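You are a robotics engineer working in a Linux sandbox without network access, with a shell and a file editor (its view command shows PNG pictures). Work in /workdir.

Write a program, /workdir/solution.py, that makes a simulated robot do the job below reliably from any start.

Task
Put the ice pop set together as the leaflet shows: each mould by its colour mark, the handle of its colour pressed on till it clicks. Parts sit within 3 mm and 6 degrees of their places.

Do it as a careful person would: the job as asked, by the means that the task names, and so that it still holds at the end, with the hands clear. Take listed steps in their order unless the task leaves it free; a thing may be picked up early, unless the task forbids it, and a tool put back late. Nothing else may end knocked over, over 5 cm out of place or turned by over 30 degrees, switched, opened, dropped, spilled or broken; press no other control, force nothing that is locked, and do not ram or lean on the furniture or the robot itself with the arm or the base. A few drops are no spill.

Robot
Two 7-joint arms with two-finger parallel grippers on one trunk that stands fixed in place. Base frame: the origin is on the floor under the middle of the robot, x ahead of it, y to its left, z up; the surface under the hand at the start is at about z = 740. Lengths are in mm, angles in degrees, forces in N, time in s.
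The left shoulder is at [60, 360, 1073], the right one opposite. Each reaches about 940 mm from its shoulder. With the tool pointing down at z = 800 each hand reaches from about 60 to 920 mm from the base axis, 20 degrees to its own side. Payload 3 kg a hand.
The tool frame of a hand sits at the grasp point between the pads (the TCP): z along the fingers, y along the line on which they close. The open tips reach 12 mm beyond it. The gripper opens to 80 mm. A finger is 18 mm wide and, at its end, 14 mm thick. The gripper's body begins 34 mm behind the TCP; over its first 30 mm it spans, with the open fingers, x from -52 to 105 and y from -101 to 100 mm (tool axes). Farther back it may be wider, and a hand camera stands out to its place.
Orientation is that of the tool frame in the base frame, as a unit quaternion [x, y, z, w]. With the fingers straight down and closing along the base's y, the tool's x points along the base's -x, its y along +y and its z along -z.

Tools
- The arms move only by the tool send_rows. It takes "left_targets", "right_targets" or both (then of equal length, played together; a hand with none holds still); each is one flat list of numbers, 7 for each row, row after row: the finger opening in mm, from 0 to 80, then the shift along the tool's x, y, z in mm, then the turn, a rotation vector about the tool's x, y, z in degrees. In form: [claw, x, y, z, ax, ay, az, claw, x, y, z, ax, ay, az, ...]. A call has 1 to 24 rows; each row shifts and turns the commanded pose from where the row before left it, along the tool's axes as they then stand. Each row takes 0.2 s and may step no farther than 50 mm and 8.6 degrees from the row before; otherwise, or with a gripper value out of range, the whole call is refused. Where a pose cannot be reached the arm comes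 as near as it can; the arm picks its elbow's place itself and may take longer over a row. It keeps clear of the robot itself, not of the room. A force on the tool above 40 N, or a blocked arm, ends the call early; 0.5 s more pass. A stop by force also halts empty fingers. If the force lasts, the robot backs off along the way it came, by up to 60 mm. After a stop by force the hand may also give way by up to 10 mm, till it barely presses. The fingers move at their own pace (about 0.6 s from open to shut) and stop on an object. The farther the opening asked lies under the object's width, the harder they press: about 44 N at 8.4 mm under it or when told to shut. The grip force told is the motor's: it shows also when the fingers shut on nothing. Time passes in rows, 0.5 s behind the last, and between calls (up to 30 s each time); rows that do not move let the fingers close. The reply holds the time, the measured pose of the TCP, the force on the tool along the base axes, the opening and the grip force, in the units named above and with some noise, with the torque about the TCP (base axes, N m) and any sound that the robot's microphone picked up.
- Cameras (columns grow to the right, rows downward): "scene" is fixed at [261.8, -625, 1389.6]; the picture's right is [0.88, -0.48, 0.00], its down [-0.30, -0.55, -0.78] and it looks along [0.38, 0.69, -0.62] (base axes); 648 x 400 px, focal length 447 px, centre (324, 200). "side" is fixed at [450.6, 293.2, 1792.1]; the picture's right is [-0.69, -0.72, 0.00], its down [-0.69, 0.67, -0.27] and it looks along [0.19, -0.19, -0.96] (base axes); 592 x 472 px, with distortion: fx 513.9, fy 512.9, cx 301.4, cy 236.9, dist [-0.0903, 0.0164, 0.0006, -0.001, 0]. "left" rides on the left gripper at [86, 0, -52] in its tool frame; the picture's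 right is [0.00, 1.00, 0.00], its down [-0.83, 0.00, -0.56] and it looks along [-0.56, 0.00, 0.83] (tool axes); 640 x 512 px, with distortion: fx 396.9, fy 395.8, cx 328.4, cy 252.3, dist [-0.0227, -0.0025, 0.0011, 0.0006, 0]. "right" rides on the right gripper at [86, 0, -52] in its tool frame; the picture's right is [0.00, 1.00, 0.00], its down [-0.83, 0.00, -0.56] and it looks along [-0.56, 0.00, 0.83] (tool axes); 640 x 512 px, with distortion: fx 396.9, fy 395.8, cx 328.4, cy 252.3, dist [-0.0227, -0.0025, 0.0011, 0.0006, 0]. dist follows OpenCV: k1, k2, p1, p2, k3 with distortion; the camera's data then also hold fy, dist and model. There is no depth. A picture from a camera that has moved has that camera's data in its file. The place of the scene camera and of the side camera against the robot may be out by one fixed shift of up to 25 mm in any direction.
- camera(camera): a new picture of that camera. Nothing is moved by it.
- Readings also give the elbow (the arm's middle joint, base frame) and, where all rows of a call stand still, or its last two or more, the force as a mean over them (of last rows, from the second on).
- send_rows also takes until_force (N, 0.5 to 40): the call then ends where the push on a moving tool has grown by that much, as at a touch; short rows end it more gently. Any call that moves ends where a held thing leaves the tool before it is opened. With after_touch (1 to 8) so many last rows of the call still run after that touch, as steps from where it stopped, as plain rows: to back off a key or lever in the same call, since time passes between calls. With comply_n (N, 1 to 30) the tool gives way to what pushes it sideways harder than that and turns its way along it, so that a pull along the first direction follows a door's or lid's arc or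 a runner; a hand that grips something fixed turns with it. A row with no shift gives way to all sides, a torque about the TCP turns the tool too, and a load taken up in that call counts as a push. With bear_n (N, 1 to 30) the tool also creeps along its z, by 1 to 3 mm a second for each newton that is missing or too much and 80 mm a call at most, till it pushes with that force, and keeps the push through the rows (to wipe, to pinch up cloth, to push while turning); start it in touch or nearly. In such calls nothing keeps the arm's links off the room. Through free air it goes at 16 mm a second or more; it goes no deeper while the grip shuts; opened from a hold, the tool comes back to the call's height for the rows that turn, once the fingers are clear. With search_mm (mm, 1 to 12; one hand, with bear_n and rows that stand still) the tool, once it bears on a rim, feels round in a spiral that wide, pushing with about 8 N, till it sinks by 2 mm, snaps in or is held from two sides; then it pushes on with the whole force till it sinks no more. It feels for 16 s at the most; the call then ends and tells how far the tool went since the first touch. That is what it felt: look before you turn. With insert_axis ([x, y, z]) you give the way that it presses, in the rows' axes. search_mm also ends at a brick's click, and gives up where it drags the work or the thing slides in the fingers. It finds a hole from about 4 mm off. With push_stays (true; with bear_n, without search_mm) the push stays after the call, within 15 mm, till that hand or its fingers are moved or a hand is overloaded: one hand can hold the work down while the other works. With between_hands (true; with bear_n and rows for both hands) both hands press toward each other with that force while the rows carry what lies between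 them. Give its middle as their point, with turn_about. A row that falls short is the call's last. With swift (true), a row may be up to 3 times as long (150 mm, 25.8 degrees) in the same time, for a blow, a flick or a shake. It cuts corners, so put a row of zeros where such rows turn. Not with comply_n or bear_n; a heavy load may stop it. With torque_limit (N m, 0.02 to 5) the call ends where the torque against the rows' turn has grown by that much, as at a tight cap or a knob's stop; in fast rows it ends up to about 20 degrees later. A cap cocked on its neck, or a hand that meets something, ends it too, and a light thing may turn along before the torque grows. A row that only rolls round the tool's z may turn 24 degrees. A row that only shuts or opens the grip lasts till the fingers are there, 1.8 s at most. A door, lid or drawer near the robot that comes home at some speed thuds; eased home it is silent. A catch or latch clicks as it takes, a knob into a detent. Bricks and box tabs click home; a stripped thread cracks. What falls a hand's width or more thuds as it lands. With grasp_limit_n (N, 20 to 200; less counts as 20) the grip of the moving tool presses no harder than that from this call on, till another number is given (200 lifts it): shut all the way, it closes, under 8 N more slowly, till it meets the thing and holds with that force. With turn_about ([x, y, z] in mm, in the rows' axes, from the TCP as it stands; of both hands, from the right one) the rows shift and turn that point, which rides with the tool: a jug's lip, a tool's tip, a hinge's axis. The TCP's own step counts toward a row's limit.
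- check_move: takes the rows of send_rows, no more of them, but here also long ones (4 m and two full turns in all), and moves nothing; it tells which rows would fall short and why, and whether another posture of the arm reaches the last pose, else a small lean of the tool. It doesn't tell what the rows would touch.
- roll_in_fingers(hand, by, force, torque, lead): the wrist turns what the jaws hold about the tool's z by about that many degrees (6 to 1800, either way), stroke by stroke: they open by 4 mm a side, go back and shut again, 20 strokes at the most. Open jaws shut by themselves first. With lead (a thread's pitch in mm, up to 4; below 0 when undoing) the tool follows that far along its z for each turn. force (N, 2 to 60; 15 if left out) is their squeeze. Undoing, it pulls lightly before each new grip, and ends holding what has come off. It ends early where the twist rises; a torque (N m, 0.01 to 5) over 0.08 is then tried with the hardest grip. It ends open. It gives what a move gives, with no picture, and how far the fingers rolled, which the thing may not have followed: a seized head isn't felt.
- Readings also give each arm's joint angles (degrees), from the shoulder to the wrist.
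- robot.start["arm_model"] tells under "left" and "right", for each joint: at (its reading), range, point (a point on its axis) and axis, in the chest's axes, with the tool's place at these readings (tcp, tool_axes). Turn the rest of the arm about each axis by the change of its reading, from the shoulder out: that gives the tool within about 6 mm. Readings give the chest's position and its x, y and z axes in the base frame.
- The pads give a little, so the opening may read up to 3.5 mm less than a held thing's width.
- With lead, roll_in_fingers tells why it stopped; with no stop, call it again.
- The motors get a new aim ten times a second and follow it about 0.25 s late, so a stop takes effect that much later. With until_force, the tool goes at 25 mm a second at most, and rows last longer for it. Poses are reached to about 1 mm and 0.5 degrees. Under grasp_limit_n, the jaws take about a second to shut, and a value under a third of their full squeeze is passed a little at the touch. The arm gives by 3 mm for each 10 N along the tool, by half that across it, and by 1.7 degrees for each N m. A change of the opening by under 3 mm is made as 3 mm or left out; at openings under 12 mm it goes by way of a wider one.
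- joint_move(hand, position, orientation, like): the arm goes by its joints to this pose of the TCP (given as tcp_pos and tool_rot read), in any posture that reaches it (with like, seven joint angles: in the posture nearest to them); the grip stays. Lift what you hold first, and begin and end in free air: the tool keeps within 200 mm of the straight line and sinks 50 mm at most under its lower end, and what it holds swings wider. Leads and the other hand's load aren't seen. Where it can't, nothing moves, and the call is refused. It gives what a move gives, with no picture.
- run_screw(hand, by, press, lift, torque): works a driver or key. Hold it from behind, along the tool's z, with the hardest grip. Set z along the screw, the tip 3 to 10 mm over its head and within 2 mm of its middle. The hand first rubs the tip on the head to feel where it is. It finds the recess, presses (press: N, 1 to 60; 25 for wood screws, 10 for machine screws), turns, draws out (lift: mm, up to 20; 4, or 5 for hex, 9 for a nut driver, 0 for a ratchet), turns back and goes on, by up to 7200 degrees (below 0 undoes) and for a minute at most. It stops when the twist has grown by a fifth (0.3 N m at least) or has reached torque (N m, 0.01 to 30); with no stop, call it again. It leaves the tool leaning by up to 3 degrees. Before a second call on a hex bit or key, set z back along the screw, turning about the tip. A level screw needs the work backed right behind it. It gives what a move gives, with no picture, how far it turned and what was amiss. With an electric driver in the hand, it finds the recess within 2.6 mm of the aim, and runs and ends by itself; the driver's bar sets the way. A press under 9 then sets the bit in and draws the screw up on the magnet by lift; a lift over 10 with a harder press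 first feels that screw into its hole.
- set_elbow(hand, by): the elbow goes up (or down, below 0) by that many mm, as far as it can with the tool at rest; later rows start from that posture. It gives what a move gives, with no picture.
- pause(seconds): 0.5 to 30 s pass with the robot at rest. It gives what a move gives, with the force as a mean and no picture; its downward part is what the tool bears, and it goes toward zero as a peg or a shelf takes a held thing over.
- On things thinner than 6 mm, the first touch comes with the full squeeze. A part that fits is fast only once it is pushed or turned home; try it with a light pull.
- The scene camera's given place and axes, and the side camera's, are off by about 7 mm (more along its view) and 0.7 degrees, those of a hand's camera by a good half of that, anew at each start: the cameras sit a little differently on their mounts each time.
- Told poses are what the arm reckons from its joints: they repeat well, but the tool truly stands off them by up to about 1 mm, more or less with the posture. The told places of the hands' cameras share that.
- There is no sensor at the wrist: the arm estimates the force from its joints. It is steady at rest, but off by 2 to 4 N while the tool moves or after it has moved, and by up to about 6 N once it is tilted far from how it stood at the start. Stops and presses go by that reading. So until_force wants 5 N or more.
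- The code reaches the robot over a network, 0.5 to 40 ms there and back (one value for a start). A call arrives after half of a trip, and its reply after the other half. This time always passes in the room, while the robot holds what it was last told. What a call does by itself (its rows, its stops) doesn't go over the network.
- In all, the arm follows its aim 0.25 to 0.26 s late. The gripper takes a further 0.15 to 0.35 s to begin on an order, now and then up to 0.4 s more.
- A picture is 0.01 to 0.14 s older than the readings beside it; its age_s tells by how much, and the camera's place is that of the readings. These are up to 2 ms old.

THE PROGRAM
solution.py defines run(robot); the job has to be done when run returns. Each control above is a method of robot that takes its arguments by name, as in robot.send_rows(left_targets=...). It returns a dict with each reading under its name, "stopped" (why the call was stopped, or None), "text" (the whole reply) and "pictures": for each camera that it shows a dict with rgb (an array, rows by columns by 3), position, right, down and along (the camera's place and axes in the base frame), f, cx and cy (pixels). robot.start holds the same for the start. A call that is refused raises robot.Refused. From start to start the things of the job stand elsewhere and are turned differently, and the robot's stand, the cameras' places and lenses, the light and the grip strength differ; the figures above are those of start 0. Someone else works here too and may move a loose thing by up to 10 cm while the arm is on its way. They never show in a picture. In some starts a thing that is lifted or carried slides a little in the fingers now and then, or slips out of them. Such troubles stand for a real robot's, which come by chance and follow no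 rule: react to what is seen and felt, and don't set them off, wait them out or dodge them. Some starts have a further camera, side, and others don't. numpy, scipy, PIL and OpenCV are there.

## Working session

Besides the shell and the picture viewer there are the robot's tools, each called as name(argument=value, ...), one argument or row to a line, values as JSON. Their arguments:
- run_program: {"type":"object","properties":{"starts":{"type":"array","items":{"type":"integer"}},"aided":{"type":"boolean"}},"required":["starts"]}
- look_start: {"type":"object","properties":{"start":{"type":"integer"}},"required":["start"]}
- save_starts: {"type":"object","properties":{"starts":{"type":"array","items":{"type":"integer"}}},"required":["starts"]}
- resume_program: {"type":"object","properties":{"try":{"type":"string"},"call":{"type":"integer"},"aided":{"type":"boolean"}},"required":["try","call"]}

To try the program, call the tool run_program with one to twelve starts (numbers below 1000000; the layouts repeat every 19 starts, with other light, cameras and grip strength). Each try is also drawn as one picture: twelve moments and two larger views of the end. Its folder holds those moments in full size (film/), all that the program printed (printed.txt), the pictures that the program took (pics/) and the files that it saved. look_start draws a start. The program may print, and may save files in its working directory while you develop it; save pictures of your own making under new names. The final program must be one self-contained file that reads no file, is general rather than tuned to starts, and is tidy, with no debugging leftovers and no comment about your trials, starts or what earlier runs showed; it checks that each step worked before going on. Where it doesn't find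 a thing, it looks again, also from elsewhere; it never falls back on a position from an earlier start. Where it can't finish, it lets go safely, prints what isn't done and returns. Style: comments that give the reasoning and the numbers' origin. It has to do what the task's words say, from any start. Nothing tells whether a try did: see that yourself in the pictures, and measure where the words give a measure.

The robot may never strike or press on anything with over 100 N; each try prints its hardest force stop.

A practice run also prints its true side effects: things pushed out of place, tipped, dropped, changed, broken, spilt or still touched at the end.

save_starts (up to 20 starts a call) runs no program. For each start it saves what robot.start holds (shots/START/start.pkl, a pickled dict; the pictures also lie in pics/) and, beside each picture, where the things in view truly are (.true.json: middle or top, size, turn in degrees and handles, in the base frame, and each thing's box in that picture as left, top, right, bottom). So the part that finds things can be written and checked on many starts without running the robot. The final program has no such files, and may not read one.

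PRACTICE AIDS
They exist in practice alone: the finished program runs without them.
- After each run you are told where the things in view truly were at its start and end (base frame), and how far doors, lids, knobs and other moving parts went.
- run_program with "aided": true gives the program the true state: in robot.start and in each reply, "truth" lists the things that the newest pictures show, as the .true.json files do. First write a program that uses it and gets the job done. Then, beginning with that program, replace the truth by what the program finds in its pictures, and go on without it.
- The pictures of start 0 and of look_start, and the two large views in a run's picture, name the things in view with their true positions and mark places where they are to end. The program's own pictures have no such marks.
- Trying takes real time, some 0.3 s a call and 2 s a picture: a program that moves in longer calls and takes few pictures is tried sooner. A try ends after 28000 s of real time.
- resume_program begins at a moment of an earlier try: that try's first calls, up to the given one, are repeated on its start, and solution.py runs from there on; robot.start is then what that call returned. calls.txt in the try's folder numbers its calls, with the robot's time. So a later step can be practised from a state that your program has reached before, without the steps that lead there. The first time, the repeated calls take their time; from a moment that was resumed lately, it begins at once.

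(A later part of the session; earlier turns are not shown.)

run_program(
  starts=[2,4,6,7,8,9,12,15,17,18],
  aided=true,
)

```text
start 2: the program ran to its end; ended at 45 s after 39 calls; force stops 0; side effects: none; picture: runs/006_start2/film.png
truly, at the start (base frame, mm): ice pop stand middle [639.0, 99.0, 775.0], turned -177.0 degrees; red ice pop mould middle [638.0, 368.0, 758.0], turned -70.0 degrees; orange ice pop mould middle [719.0, 482.0, 758.0], turned -70.0 degrees; yellow ice pop mould middle [665.0, 293.0, 758.0], turned -70.0 degrees; green ice pop mould middle [772.0, 331.0, 758.0], turned -70.0 degrees; blue ice pop mould middle [611.0, 444.0, 758.0], turned -70.0 degrees; purple ice pop mould middle [745.0, 406.0, 758.0], turned -70.0 degrees; red ice pop handle middle [704.0, -314.0, 803.0], turned -99.0 degrees; orange ice pop handle middle [635.0, -303.0, 803.0], turned -99.0 degrees; yellow ice pop handle middle [730.0, -156.0, 803.0], turned -99.0 degrees; green ice pop handle middle [578.0, -260.0, 759.0], turned -38.0 degrees; blue ice pop handle middle [717.0, -235.0, 803.0], turned -99.0 degrees; purple ice pop handle middle [614.0, -149.0, 763.0], turned -151.0 degrees; handle drainer middle [682.0, -230.0, 773.0], turned -99.0 degrees; mould tray middle [691.0, 387.0, 747.0], turned -70.0 degrees; pop leaflet middle [963.0, 78.0, 873.0], turned -90.0 degrees
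truly, at the end (base frame, mm): ice pop stand middle [639.0, 99.0, 775.0], turned -177.0 degrees; red ice pop mould middle [638.0, 368.0, 758.0], turned -70.0 degrees; orange ice pop mould middle [719.0, 482.0, 758.0], turned -70.0 degrees; yellow ice pop mould middle [665.0, 293.0, 758.0], turned -70.0 degrees; green ice pop mould middle [772.0, 331.0, 758.0], turned -70.0 degrees; blue ice pop mould middle [611.0, 444.0, 758.0], turned -70.0 degrees; purple ice pop mould middle [745.0, 406.0, 758.0], turned -70.0 degrees; red ice pop handle middle [704.0, -314.0, 803.0], turned -99.0 degrees; orange ice pop handle middle [635.0, -303.0, 803.0], turned -99.0 degrees; yellow ice pop handle middle [730.0, -156.0, 803.0], turned -99.0 degrees; green ice pop handle middle [578.0, -260.0, 759.0], turned -38.0 degrees; blue ice pop handle middle [717.0, -235.0, 803.0], turned -99.0 degrees; purple ice pop handle middle [614.0, -149.0, 763.0], turned -151.0 degrees; mould tray middle [691.0, 387.0, 747.0], turned -70.0 degrees; handle drainer middle [682.0, -230.0, 773.0], turned -99.0 degrees

start 4: the program ran to its end; ended at 50 s after 42 calls; force stops 0; side effects: none; picture: runs/006_start4/film.png
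truly, at the start (base frame, mm): ice pop stand middle [701.0, 111.0, 775.0], turned 66.0 degrees; red ice pop mould middle [661.0, 418.0, 758.0], turned -101.0 degrees; orange ice pop mould middle [788.0, 475.0, 758.0], turned -101.0 degrees; yellow ice pop mould middle [646.0, 340.0, 758.0], turned -101.0 degrees; green ice pop mould middle [758.0, 318.0, 758.0], turned -101.0 degrees; blue ice pop mould middle [676.0, 497.0, 758.0], turned -101.0 degrees; purple ice pop mould middle [773.0, 397.0, 758.0], turned -101.0 degrees; red ice pop handle middle [736.0, -328.0, 759.0], turned 93.0 degrees; orange ice pop handle middle [673.0, -255.0, 764.0], turned 165.0 degrees; yellow ice pop handle middle [811.0, -109.0, 803.0], turned -101.0 degrees; green ice pop handle middle [728.0, -175.0, 803.0], turned -101.0 degrees; blue ice pop handle middle [796.0, -188.0, 803.0], turned -101.0 degrees; purple ice pop handle middle [667.0, -152.0, 762.0], turned -3.0 degrees; handle drainer middle [762.0, -181.0, 773.0], turned -101.0 degrees; mould tray middle [716.0, 408.0, 747.0], turned -101.0 degrees
truly, at the end (base frame, mm): ice pop stand middle [701.0, 111.0, 775.0], turned 66.0 degrees; red ice pop mould middle [661.0, 418.0, 758.0], turned -101.0 degrees; orange ice pop mould middle [788.0, 475.0, 758.0], turned -101.0 degrees; yellow ice pop mould middle [646.0, 340.0, 758.0], turned -101.0 degrees; green ice pop mould middle [758.0, 318.0, 758.0], turned -101.0 degrees; blue ice pop mould middle [676.0, 497.0, 758.0], turned -101.0 degrees; purple ice pop mould middle [773.0, 397.0, 758.0], turned -101.0 degrees; red ice pop handle middle [736.0, -328.0, 759.0], turned 93.0 degrees; orange ice pop handle middle [673.0, -255.0, 764.0], turned 165.0 degrees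; yellow ice pop handle middle [811.0, -109.0, 803.0], turned -101.0 degrees; green ice pop handle middle [728.0, -175.0, 803.0], turned -101.0 degrees; blue ice pop handle middle [796.0, -188.0, 803.0], turned -101.0 degrees; purple ice pop handle middle [667.0, -152.0, 762.0], turned -3.0 degrees; mould tray middle [716.0, 408.0, 747.0], turned -101.0 degrees

start 6: the program ran to its end; ended at 51 s after 42 calls; force stops 0; side effects: none; picture: runs/006_start6/film.png
truly, at the start (base frame, mm): ice pop stand middle [691.0, 131.0, 775.0], turned 24.0 degrees; red ice pop mould middle [637.0, 406.0, 758.0], turned -96.0 degrees; orange ice pop mould middle [759.0, 474.0, 758.0], turned -96.0 degrees; yellow ice pop mould middle [629.0, 327.0, 758.0], turned -96.0 degrees; green ice pop mould middle [742.0, 314.0, 758.0], turned -96.0 degrees; blue ice pop mould middle [646.0, 486.0, 758.0], turned -96.0 degrees; purple ice pop mould middle [751.0, 394.0, 758.0], turned -96.0 degrees; red ice pop handle middle [811.0, -385.0, 769.0], turned -74.0 degrees; orange ice pop handle middle [633.0, -259.0, 761.0], turned 45.0 degrees; yellow ice pop handle middle [768.0, -138.0, 803.0], turned -91.0 degrees; green ice pop handle middle [696.0, -216.0, 803.0], turned -91.0 degrees; blue ice pop handle middle [766.0, -218.0, 803.0], turned -91.0 degrees; purple ice pop handle middle [651.0, -85.0, 759.0], turned -81.0 degrees; mould tray middle [694.0, 400.0, 747.0], turned -96.0 degrees
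truly, at the end (base frame, mm): ice pop stand middle [691.0, 131.0, 775.0], turned 24.0 degrees; red ice pop mould middle [637.0, 406.0, 758.0], turned -96.0 degrees; orange ice pop mould middle [759.0, 474.0, 758.0], turned -96.0 degrees; yellow ice pop mould middle [629.0, 327.0, 758.0], turned -96.0 degrees; green ice pop mould middle [742.0, 314.0, 758.0], turned -96.0 degrees; blue ice pop mould middle [646.0, 486.0, 758.0], turned -96.0 degrees; purple ice pop mould middle [751.0, 394.0, 758.0], turned -96.0 degrees; red ice pop handle middle [811.0, -385.0, 769.0], turned -74.0 degrees; orange ice pop handle middle [633.0, -259.0, 761.0], turned 45.0 degrees; yellow ice pop handle middle [768.0, -138.0, 803.0], turned -91.0 degrees; green ice pop handle middle [696.0, -216.0, 803.0], turned -91.0 degrees; blue ice pop handle middle [766.0, -218.0, 803.0], turned -91.0 degrees; purple ice pop handle middle [651.0, -85.0, 759.0], turned -81.0 degrees; mould tray middle [694.0, 400.0, 747.0], turned -96.0 degrees; handle drainer middle [731.0, -217.0, 773.0], turned -91.0 degrees

start 7: the program ran to its end; ended at 46 s after 39 calls; force stops 0; side effects: none; picture: runs/006_start7/film.png
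truly, at the start (base frame, mm): ice pop stand middle [636.0, 66.0, 775.0], turned 141.0 degrees; red ice pop mould middle [580.0, 354.0, 758.0], turned -82.0 degrees; orange ice pop mould middle [681.0, 449.0, 758.0], turned -82.0 degrees; yellow ice pop mould middle [591.0, 274.0, 758.0], turned -82.0 degrees; green ice pop mould middle [704.0, 290.0, 758.0], turned -82.0 degrees; blue ice pop mould middle [568.0, 433.0, 758.0], turned -82.0 degrees; purple ice pop mould middle [692.0, 370.0, 758.0], turned -82.0 degrees; red ice pop handle middle [732.0, -403.0, 762.0], turned -64.0 degrees; orange ice pop handle middle [615.0, -403.0, 762.0], turned -85.0 degrees; yellow ice pop handle middle [698.0, -136.0, 802.0], turned 67.0 degrees; green ice pop handle middle [581.0, -264.0, 762.0], turned -172.0 degrees; blue ice pop handle middle [713.0, -262.0, 803.0], turned -90.0 degrees; purple ice pop handle middle [643.0, -182.0, 803.0], turned -90.0 degrees; handle drainer middle [678.0, -262.0, 773.0], turned -90.0 degrees; mould tray middle [636.0, 361.0, 747.0], turned -82.0 degrees
truly, at the end (base frame, mm): ice pop stand middle [636.0, 66.0, 775.0], turned 141.0 degrees; red ice pop mould middle [580.0, 354.0, 758.0], turned -82.0 degrees; orange ice pop mould middle [681.0, 449.0, 758.0], turned -82.0 degrees; yellow ice pop mould middle [591.0, 274.0, 758.0], turned -82.0 degrees; green ice pop mould middle [704.0, 290.0, 758.0], turned -82.0 degrees; blue ice pop mould middle [568.0, 433.0, 758.0], turned -82.0 degrees; purple ice pop mould middle [692.0, 370.0, 758.0], turned -82.0 degrees; red ice pop handle middle [732.0, -403.0, 762.0], turned -64.0 degrees; orange ice pop handle middle [615.0, -403.0, 762.0], turned -85.0 degrees; yellow ice pop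 handle middle [698.0, -136.0, 802.0], turned 67.0 degrees; green ice pop handle middle [581.0, -264.0, 762.0], turned -172.0 degrees; blue ice pop handle middle [713.0, -262.0, 803.0], turned -90.0 degrees; purple ice pop handle middle [643.0, -182.0, 803.0], turned -90.0 degrees; mould tray middle [636.0, 361.0, 747.0], turned -82.0 degrees; handle drainer middle [678.0, -262.0, 773.0], turned -90.0 degrees

start 8: the program ran to its end; ended at 48 s after 41 calls; force stops 0; side effects: none; picture: runs/006_start8/film.png
truly, at the start (base frame, mm): ice pop stand middle [678.0, 137.0, 775.0], turned -137.0 degrees; red ice pop mould middle [599.0, 454.0, 758.0], turned -74.0 degrees; orange ice pop mould middle [686.0, 563.0, 758.0], turned -74.0 degrees; yellow ice pop mould middle [621.0, 377.0, 758.0], turned -74.0 degrees; green ice pop mould middle [731.0, 409.0, 758.0], turned -74.0 degrees; blue ice pop mould middle [576.0, 531.0, 758.0], turned -74.0 degrees; purple ice pop mould middle [708.0, 486.0, 758.0], turned -74.0 degrees; red ice pop handle middle [731.0, -331.0, 759.0], turned 91.0 degrees; orange ice pop handle middle [601.0, -313.0, 759.0], turned -123.0 degrees; yellow ice pop handle middle [740.0, -104.0, 803.0], turned -92.0 degrees; green ice pop handle middle [668.0, -182.0, 803.0], turned -92.0 degrees; blue ice pop handle middle [738.0, -184.0, 803.0], turned -92.0 degrees; purple ice pop handle middle [625.0, -103.0, 764.0], turned 98.0 degrees; handle drainer middle [703.0, -183.0, 773.0], turned -92.0 degrees; mould tray middle [653.0, 470.0, 747.0], turned -74.0 degrees
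truly, at the end (base frame, mm): ice pop stand middle [678.0, 137.0, 775.0], turned -137.0 degrees; red ice pop mould middle [599.0, 454.0, 758.0], turned -74.0 degrees; orange ice pop mould middle [686.0, 563.0, 758.0], turned -74.0 degrees; yellow ice pop mould middle [621.0, 377.0, 758.0], turned -74.0 degrees; green ice pop mould middle [731.0, 409.0, 758.0], turned -74.0 degrees; blue ice pop mould middle [576.0, 531.0, 758.0], turned -74.0 degrees; purple ice pop mould middle [708.0, 486.0, 758.0], turned -74.0 degrees; red ice pop handle middle [731.0, -331.0, 759.0], turned 91.0 degrees; orange ice pop handle middle [601.0, -313.0, 759.0], turned -123.0 degrees; yellow ice pop handle middle [740.0, -104.0, 803.0], turned -92.0 degrees; green ice pop handle middle [668.0, -182.0, 803.0], turned -92.0 degrees; blue ice pop handle middle [738.0, -184.0, 803.0], turned -92.0 degrees; purple ice pop handle middle [625.0, -103.0, 764.0], turned 98.0 degrees; mould tray middle [653.0, 470.0, 747.0], turned -74.0 degrees; handle drainer middle [703.0, -183.0, 773.0], turned -92.0 degrees

start 9: the program ran to its end; ended at 48 s after 40 calls; force stops 0; side effects: none; picture: runs/006_start9/film.png
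truly, at the start (base frame, mm): ice pop stand middle [631.0, 106.0, 775.0], turned -155.0 degrees; red ice pop mould middle [658.0, 415.0, 758.0], turned -95.0 degrees; orange ice pop mould middle [778.0, 484.0, 758.0], turned -95.0 degrees; yellow ice pop mould middle [650.0, 335.0, 758.0], turned -95.0 degrees; green ice pop mould middle [764.0, 325.0, 758.0], turned -95.0 degrees; blue ice pop mould middle [665.0, 495.0, 758.0], turned -95.0 degrees; purple ice pop mould middle [771.0, 405.0, 758.0], turned -95.0 degrees; red ice pop handle middle [725.0, -312.0, 803.0], turned -93.0 degrees; orange ice pop handle middle [667.0, -352.0, 803.0], turned -112.0 degrees; yellow ice pop handle middle [732.0, -152.0, 803.0], turned -93.0 degrees; green ice pop handle middle [598.0, -286.0, 758.0], turned 100.0 degrees; blue ice pop handle middle [729.0, -232.0, 803.0], turned -93.0 degrees; purple ice pop handle middle [603.0, -110.0, 762.0], turned 175.0 degrees; handle drainer middle [694.0, -230.0, 773.0], turned -93.0 degrees; mould tray middle [714.0, 410.0, 747.0], turned -95.0 degrees; pop leaflet middle [908.0, 21.0, 873.0], turned -86.0 degrees
truly, at the end (base frame, mm): ice pop stand middle [631.0, 106.0, 775.0], turned -155.0 degrees; red ice pop mould middle [658.0, 415.0, 758.0], turned -95.0 degrees; orange ice pop mould middle [778.0, 484.0, 758.0], turned -95.0 degrees; yellow ice pop mould middle [650.0, 335.0, 758.0], turned -95.0 degrees; green ice pop mould middle [764.0, 325.0, 758.0], turned -95.0 degrees; blue ice pop mould middle [665.0, 495.0, 758.0], turned -95.0 degrees; purple ice pop mould middle [771.0, 405.0, 758.0], turned -95.0 degrees; red ice pop handle middle [725.0, -312.0, 803.0], turned -93.0 degrees; orange ice pop handle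 middle [667.0, -352.0, 803.0], turned -112.0 degrees; yellow ice pop handle middle [732.0, -152.0, 803.0], turned -93.0 degrees; green ice pop handle middle [598.0, -286.0, 758.0], turned 100.0 degrees; blue ice pop handle middle [729.0, -232.0, 803.0], turned -93.0 degrees; purple ice pop handle middle [603.0, -110.0, 762.0], turned 175.0 degrees; handle drainer middle [694.0, -230.0, 773.0], turned -93.0 degrees; mould tray middle [714.0, 410.0, 747.0], turned -95.0 degrees

start 12: the program ran to its end; ended at 47 s after 39 calls; force stops 0; side effects: none; picture: runs/006_start12/film.png
truly, at the start (base frame, mm): ice pop stand middle [600.0, 102.0, 775.0], turned 152.0 degrees; red ice pop mould middle [623.0, 406.0, 758.0], turned -102.0 degrees; orange ice pop mould middle [751.0, 461.0, 758.0], turned -102.0 degrees; yellow ice pop mould middle [607.0, 328.0, 758.0], turned -102.0 degrees; green ice pop mould middle [718.0, 305.0, 758.0], turned -102.0 degrees; blue ice pop mould middle [639.0, 484.0, 758.0], turned -102.0 degrees; purple ice pop mould middle [735.0, 383.0, 758.0], turned -102.0 degrees; red ice pop handle middle [696.0, -297.0, 803.0], turned -92.0 degrees; orange ice pop handle middle [632.0, -335.0, 803.0], turned -40.0 degrees; yellow ice pop handle middle [702.0, -137.0, 803.0], turned -92.0 degrees; green ice pop handle middle [581.0, -222.0, 763.0], turned -157.0 degrees; blue ice pop handle middle [699.0, -217.0, 803.0], turned -92.0 degrees; purple ice pop handle middle [586.0, -88.0, 759.0], turned 177.0 degrees; handle drainer middle [664.0, -216.0, 773.0], turned -92.0 degrees; pop leaflet middle [938.0, 0.0, 873.0], turned -88.0 degrees; mould tray middle [679.0, 395.0, 747.0], turned -102.0 degrees
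truly, at the end (base frame, mm): ice pop stand middle [600.0, 102.0, 775.0], turned 152.0 degrees; red ice pop mould middle [623.0, 406.0, 758.0], turned -102.0 degrees; orange ice pop mould middle [751.0, 461.0, 758.0], turned -102.0 degrees; yellow ice pop mould middle [607.0, 328.0, 758.0], turned -102.0 degrees; green ice pop mould middle [718.0, 305.0, 758.0], turned -102.0 degrees; blue ice pop mould middle [639.0, 484.0, 758.0], turned -102.0 degrees; purple ice pop mould middle [735.0, 383.0, 758.0], turned -102.0 degrees; red ice pop handle middle [696.0, -297.0, 803.0], turned -92.0 degrees; orange ice pop handle middle [632.0, -335.0, 803.0], turned -40.0 degrees; yellow ice pop handle middle [702.0, -137.0, 803.0], turned -92.0 degrees; green ice pop handle middle [581.0, -222.0, 763.0], turned -157.0 degrees; blue ice pop handle middle [699.0, -217.0, 803.0], turned -92.0 degrees; purple ice pop handle middle [586.0, -88.0, 759.0], turned 177.0 degrees; mould tray middle [679.0, 395.0, 747.0], turned -102.0 degrees; handle drainer middle [664.0, -216.0, 773.0], turned -92.0 degrees

start 15: the program ran to its end; ended at 46 s after 39 calls; force stops 0; side effects: none; picture: runs/006_start15/film.png
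truly, at the start (base frame, mm): ice pop stand middle [678.0, 66.0, 775.0], turned -171.0 degrees; red ice pop mould middle [600.0, 343.0, 758.0], turned -80.0 degrees; orange ice pop mould middle [699.0, 441.0, 758.0], turned -80.0 degrees; yellow ice pop mould middle [613.0, 264.0, 758.0], turned -80.0 degrees; green ice pop mould middle [726.0, 284.0, 758.0], turned -80.0 degrees; blue ice pop mould middle [586.0, 422.0, 758.0], turned -80.0 degrees; purple ice pop mould middle [712.0, 362.0, 758.0], turned -80.0 degrees; red ice pop handle middle [765.0, -321.0, 803.0], turned -80.0 degrees; orange ice pop handle middle [696.0, -333.0, 803.0], turned -80.0 degrees; yellow ice pop handle middle [738.0, -163.0, 803.0], turned -80.0 degrees; green ice pop handle middle [639.0, -257.0, 764.0], turned 127.0 degrees; blue ice pop handle middle [752.0, -242.0, 803.0], turned -80.0 degrees; purple ice pop handle middle [654.0, -128.0, 801.0], turned 56.0 degrees; mould tray middle [656.0, 353.0, 747.0], turned -80.0 degrees
truly, at the end (base frame, mm): ice pop stand middle [678.0, 66.0, 775.0], turned -171.0 degrees; red ice pop mould middle [600.0, 343.0, 758.0], turned -80.0 degrees; orange ice pop mould middle [699.0, 441.0, 758.0], turned -80.0 degrees; yellow ice pop mould middle [613.0, 264.0, 758.0], turned -80.0 degrees; green ice pop mould middle [726.0, 284.0, 758.0], turned -80.0 degrees; blue ice pop mould middle [586.0, 422.0, 758.0], turned -80.0 degrees; purple ice pop mould middle [712.0, 362.0, 758.0], turned -80.0 degrees; red ice pop handle middle [765.0, -321.0, 803.0], turned -80.0 degrees; orange ice pop handle middle [696.0, -333.0, 803.0], turned -80.0 degrees; yellow ice pop handle middle [738.0, -163.0, 803.0], turned -80.0 degrees; green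 ice pop handle middle [639.0, -257.0, 764.0], turned 127.0 degrees; blue ice pop handle middle [752.0, -242.0, 803.0], turned -80.0 degrees; purple ice pop handle middle [654.0, -128.0, 801.0], turned 56.0 degrees; mould tray middle [656.0, 353.0, 747.0], turned -80.0 degrees; handle drainer middle [717.0, -248.0, 773.0], turned -80.0 degrees

start 17: the program ran to its end; ended at 52 s after 42 calls; force stops 0; side effects: none; picture: runs/006_start17/film.png
truly, at the start (base frame, mm): ice pop stand middle [641.0, 100.0, 775.0], turned -172.0 degrees; red ice pop mould middle [589.0, 394.0, 758.0], turned -98.0 degrees; orange ice pop mould middle [713.0, 457.0, 758.0], turned -98.0 degrees; yellow ice pop mould middle [578.0, 315.0, 758.0], turned -98.0 degrees; green ice pop mould middle [691.0, 298.0, 758.0], turned -98.0 degrees; blue ice pop mould middle [601.0, 473.0, 758.0], turned -98.0 degrees; purple ice pop mould middle [702.0, 378.0, 758.0], turned -98.0 degrees; red ice pop handle middle [818.0, -324.0, 759.0], turned 79.0 degrees; orange ice pop handle middle [662.0, -338.0, 759.0], turned -105.0 degrees; yellow ice pop handle middle [750.0, -109.0, 803.0], turned -81.0 degrees; green ice pop handle middle [643.0, -252.0, 762.0], turned -141.0 degrees; blue ice pop handle middle [762.0, -188.0, 803.0], turned -81.0 degrees; purple ice pop handle middle [653.0, -55.0, 759.0], turned -59.0 degrees; mould tray middle [645.0, 386.0, 747.0], turned -98.0 degrees; handle drainer middle [728.0, -193.0, 773.0], turned -81.0 degrees
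truly, at the end (base frame, mm): ice pop stand middle [641.0, 100.0, 775.0], turned -172.0 degrees; red ice pop mould middle [589.0, 394.0, 758.0], turned -98.0 degrees; orange ice pop mould middle [713.0, 457.0, 758.0], turned -98.0 degrees; yellow ice pop mould middle [578.0, 315.0, 758.0], turned -98.0 degrees; green ice pop mould middle [691.0, 298.0, 758.0], turned -98.0 degrees; blue ice pop mould middle [601.0, 473.0, 758.0], turned -98.0 degrees; purple ice pop mould middle [702.0, 378.0, 758.0], turned -98.0 degrees; red ice pop handle middle [818.0, -324.0, 759.0], turned 79.0 degrees; orange ice pop handle middle [662.0, -338.0, 759.0], turned -105.0 degrees; yellow ice pop handle middle [750.0, -109.0, 803.0], turned -81.0 degrees; green ice pop handle middle [643.0, -252.0, 762.0], turned -141.0 degrees; blue ice pop handle middle [762.0, -188.0, 803.0], turned -81.0 degrees; purple ice pop handle middle [653.0, -55.0, 759.0], turned -59.0 degrees; mould tray middle [645.0, 386.0, 747.0], turned -98.0 degrees; handle drainer middle [728.0, -193.0, 773.0], turned -81.0 degrees

start 18: the program ran to its end; ended at 46 s after 38 calls; force stops 0; side effects: none; picture: runs/006_start18/film.png
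truly, at the start (base frame, mm): ice pop stand middle [666.0, 94.0, 775.0], turned -132.0 degrees; red ice pop mould middle [585.0, 393.0, 758.0], turned -74.0 degrees; orange ice pop mould middle [673.0, 501.0, 758.0], turned -74.0 degrees; yellow ice pop mould middle [607.0, 316.0, 758.0], turned -74.0 degrees; green ice pop mould middle [717.0, 348.0, 758.0], turned -74.0 degrees; blue ice pop mould middle [563.0, 470.0, 758.0], turned -74.0 degrees; purple ice pop mould middle [695.0, 424.0, 758.0], turned -74.0 degrees; red ice pop handle middle [735.0, -278.0, 803.0], turned -75.0 degrees; orange ice pop handle middle [624.0, -326.0, 763.0], turned 173.0 degrees; yellow ice pop handle middle [695.0, -123.0, 803.0], turned -75.0 degrees; green ice pop handle middle [647.0, -218.0, 803.0], turned -75.0 degrees; blue ice pop handle middle [715.0, -200.0, 803.0], turned -75.0 degrees; purple ice pop handle middle [590.0, -167.0, 759.0], turned -75.0 degrees; handle drainer middle [681.0, -209.0, 773.0], turned -75.0 degrees; mould tray middle [640.0, 409.0, 747.0], turned -74.0 degrees; pop leaflet middle [926.0, -19.0, 873.0], turned -88.0 degrees
truly, at the end (base frame, mm): ice pop stand middle [666.0, 94.0, 775.0], turned -132.0 degrees; red ice pop mould middle [585.0, 393.0, 758.0], turned -74.0 degrees; orange ice pop mould middle [673.0, 501.0, 758.0], turned -74.0 degrees; yellow ice pop mould middle [607.0, 316.0, 758.0], turned -74.0 degrees; green ice pop mould middle [717.0, 348.0, 758.0], turned -74.0 degrees; blue ice pop mould middle [563.0, 470.0, 758.0], turned -74.0 degrees; purple ice pop mould middle [695.0, 424.0, 758.0], turned -74.0 degrees; red ice pop handle middle [735.0, -278.0, 803.0], turned -75.0 degrees; orange ice pop handle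 middle [624.0, -326.0, 763.0], turned 173.0 degrees; yellow ice pop handle middle [695.0, -123.0, 803.0], turned -75.0 degrees; green ice pop handle middle [647.0, -218.0, 803.0], turned -75.0 degrees; blue ice pop handle middle [715.0, -200.0, 803.0], turned -75.0 degrees; purple ice pop handle middle [590.0, -167.0, 759.0], turned -75.0 degrees; mould tray middle [640.0, 409.0, 747.0], turned -74.0 degrees; handle drainer middle [681.0, -209.0, 773.0], turned -75.0 degrees
```

```bash
cd /workdir; ls runs
```

```text
002_start0
003_start0
004_start19
004_start38
005_start1
006_start12
006_start15
006_start17
006_start18
006_start2
006_start4
006_start6
006_start7
006_start8
006_start9
```

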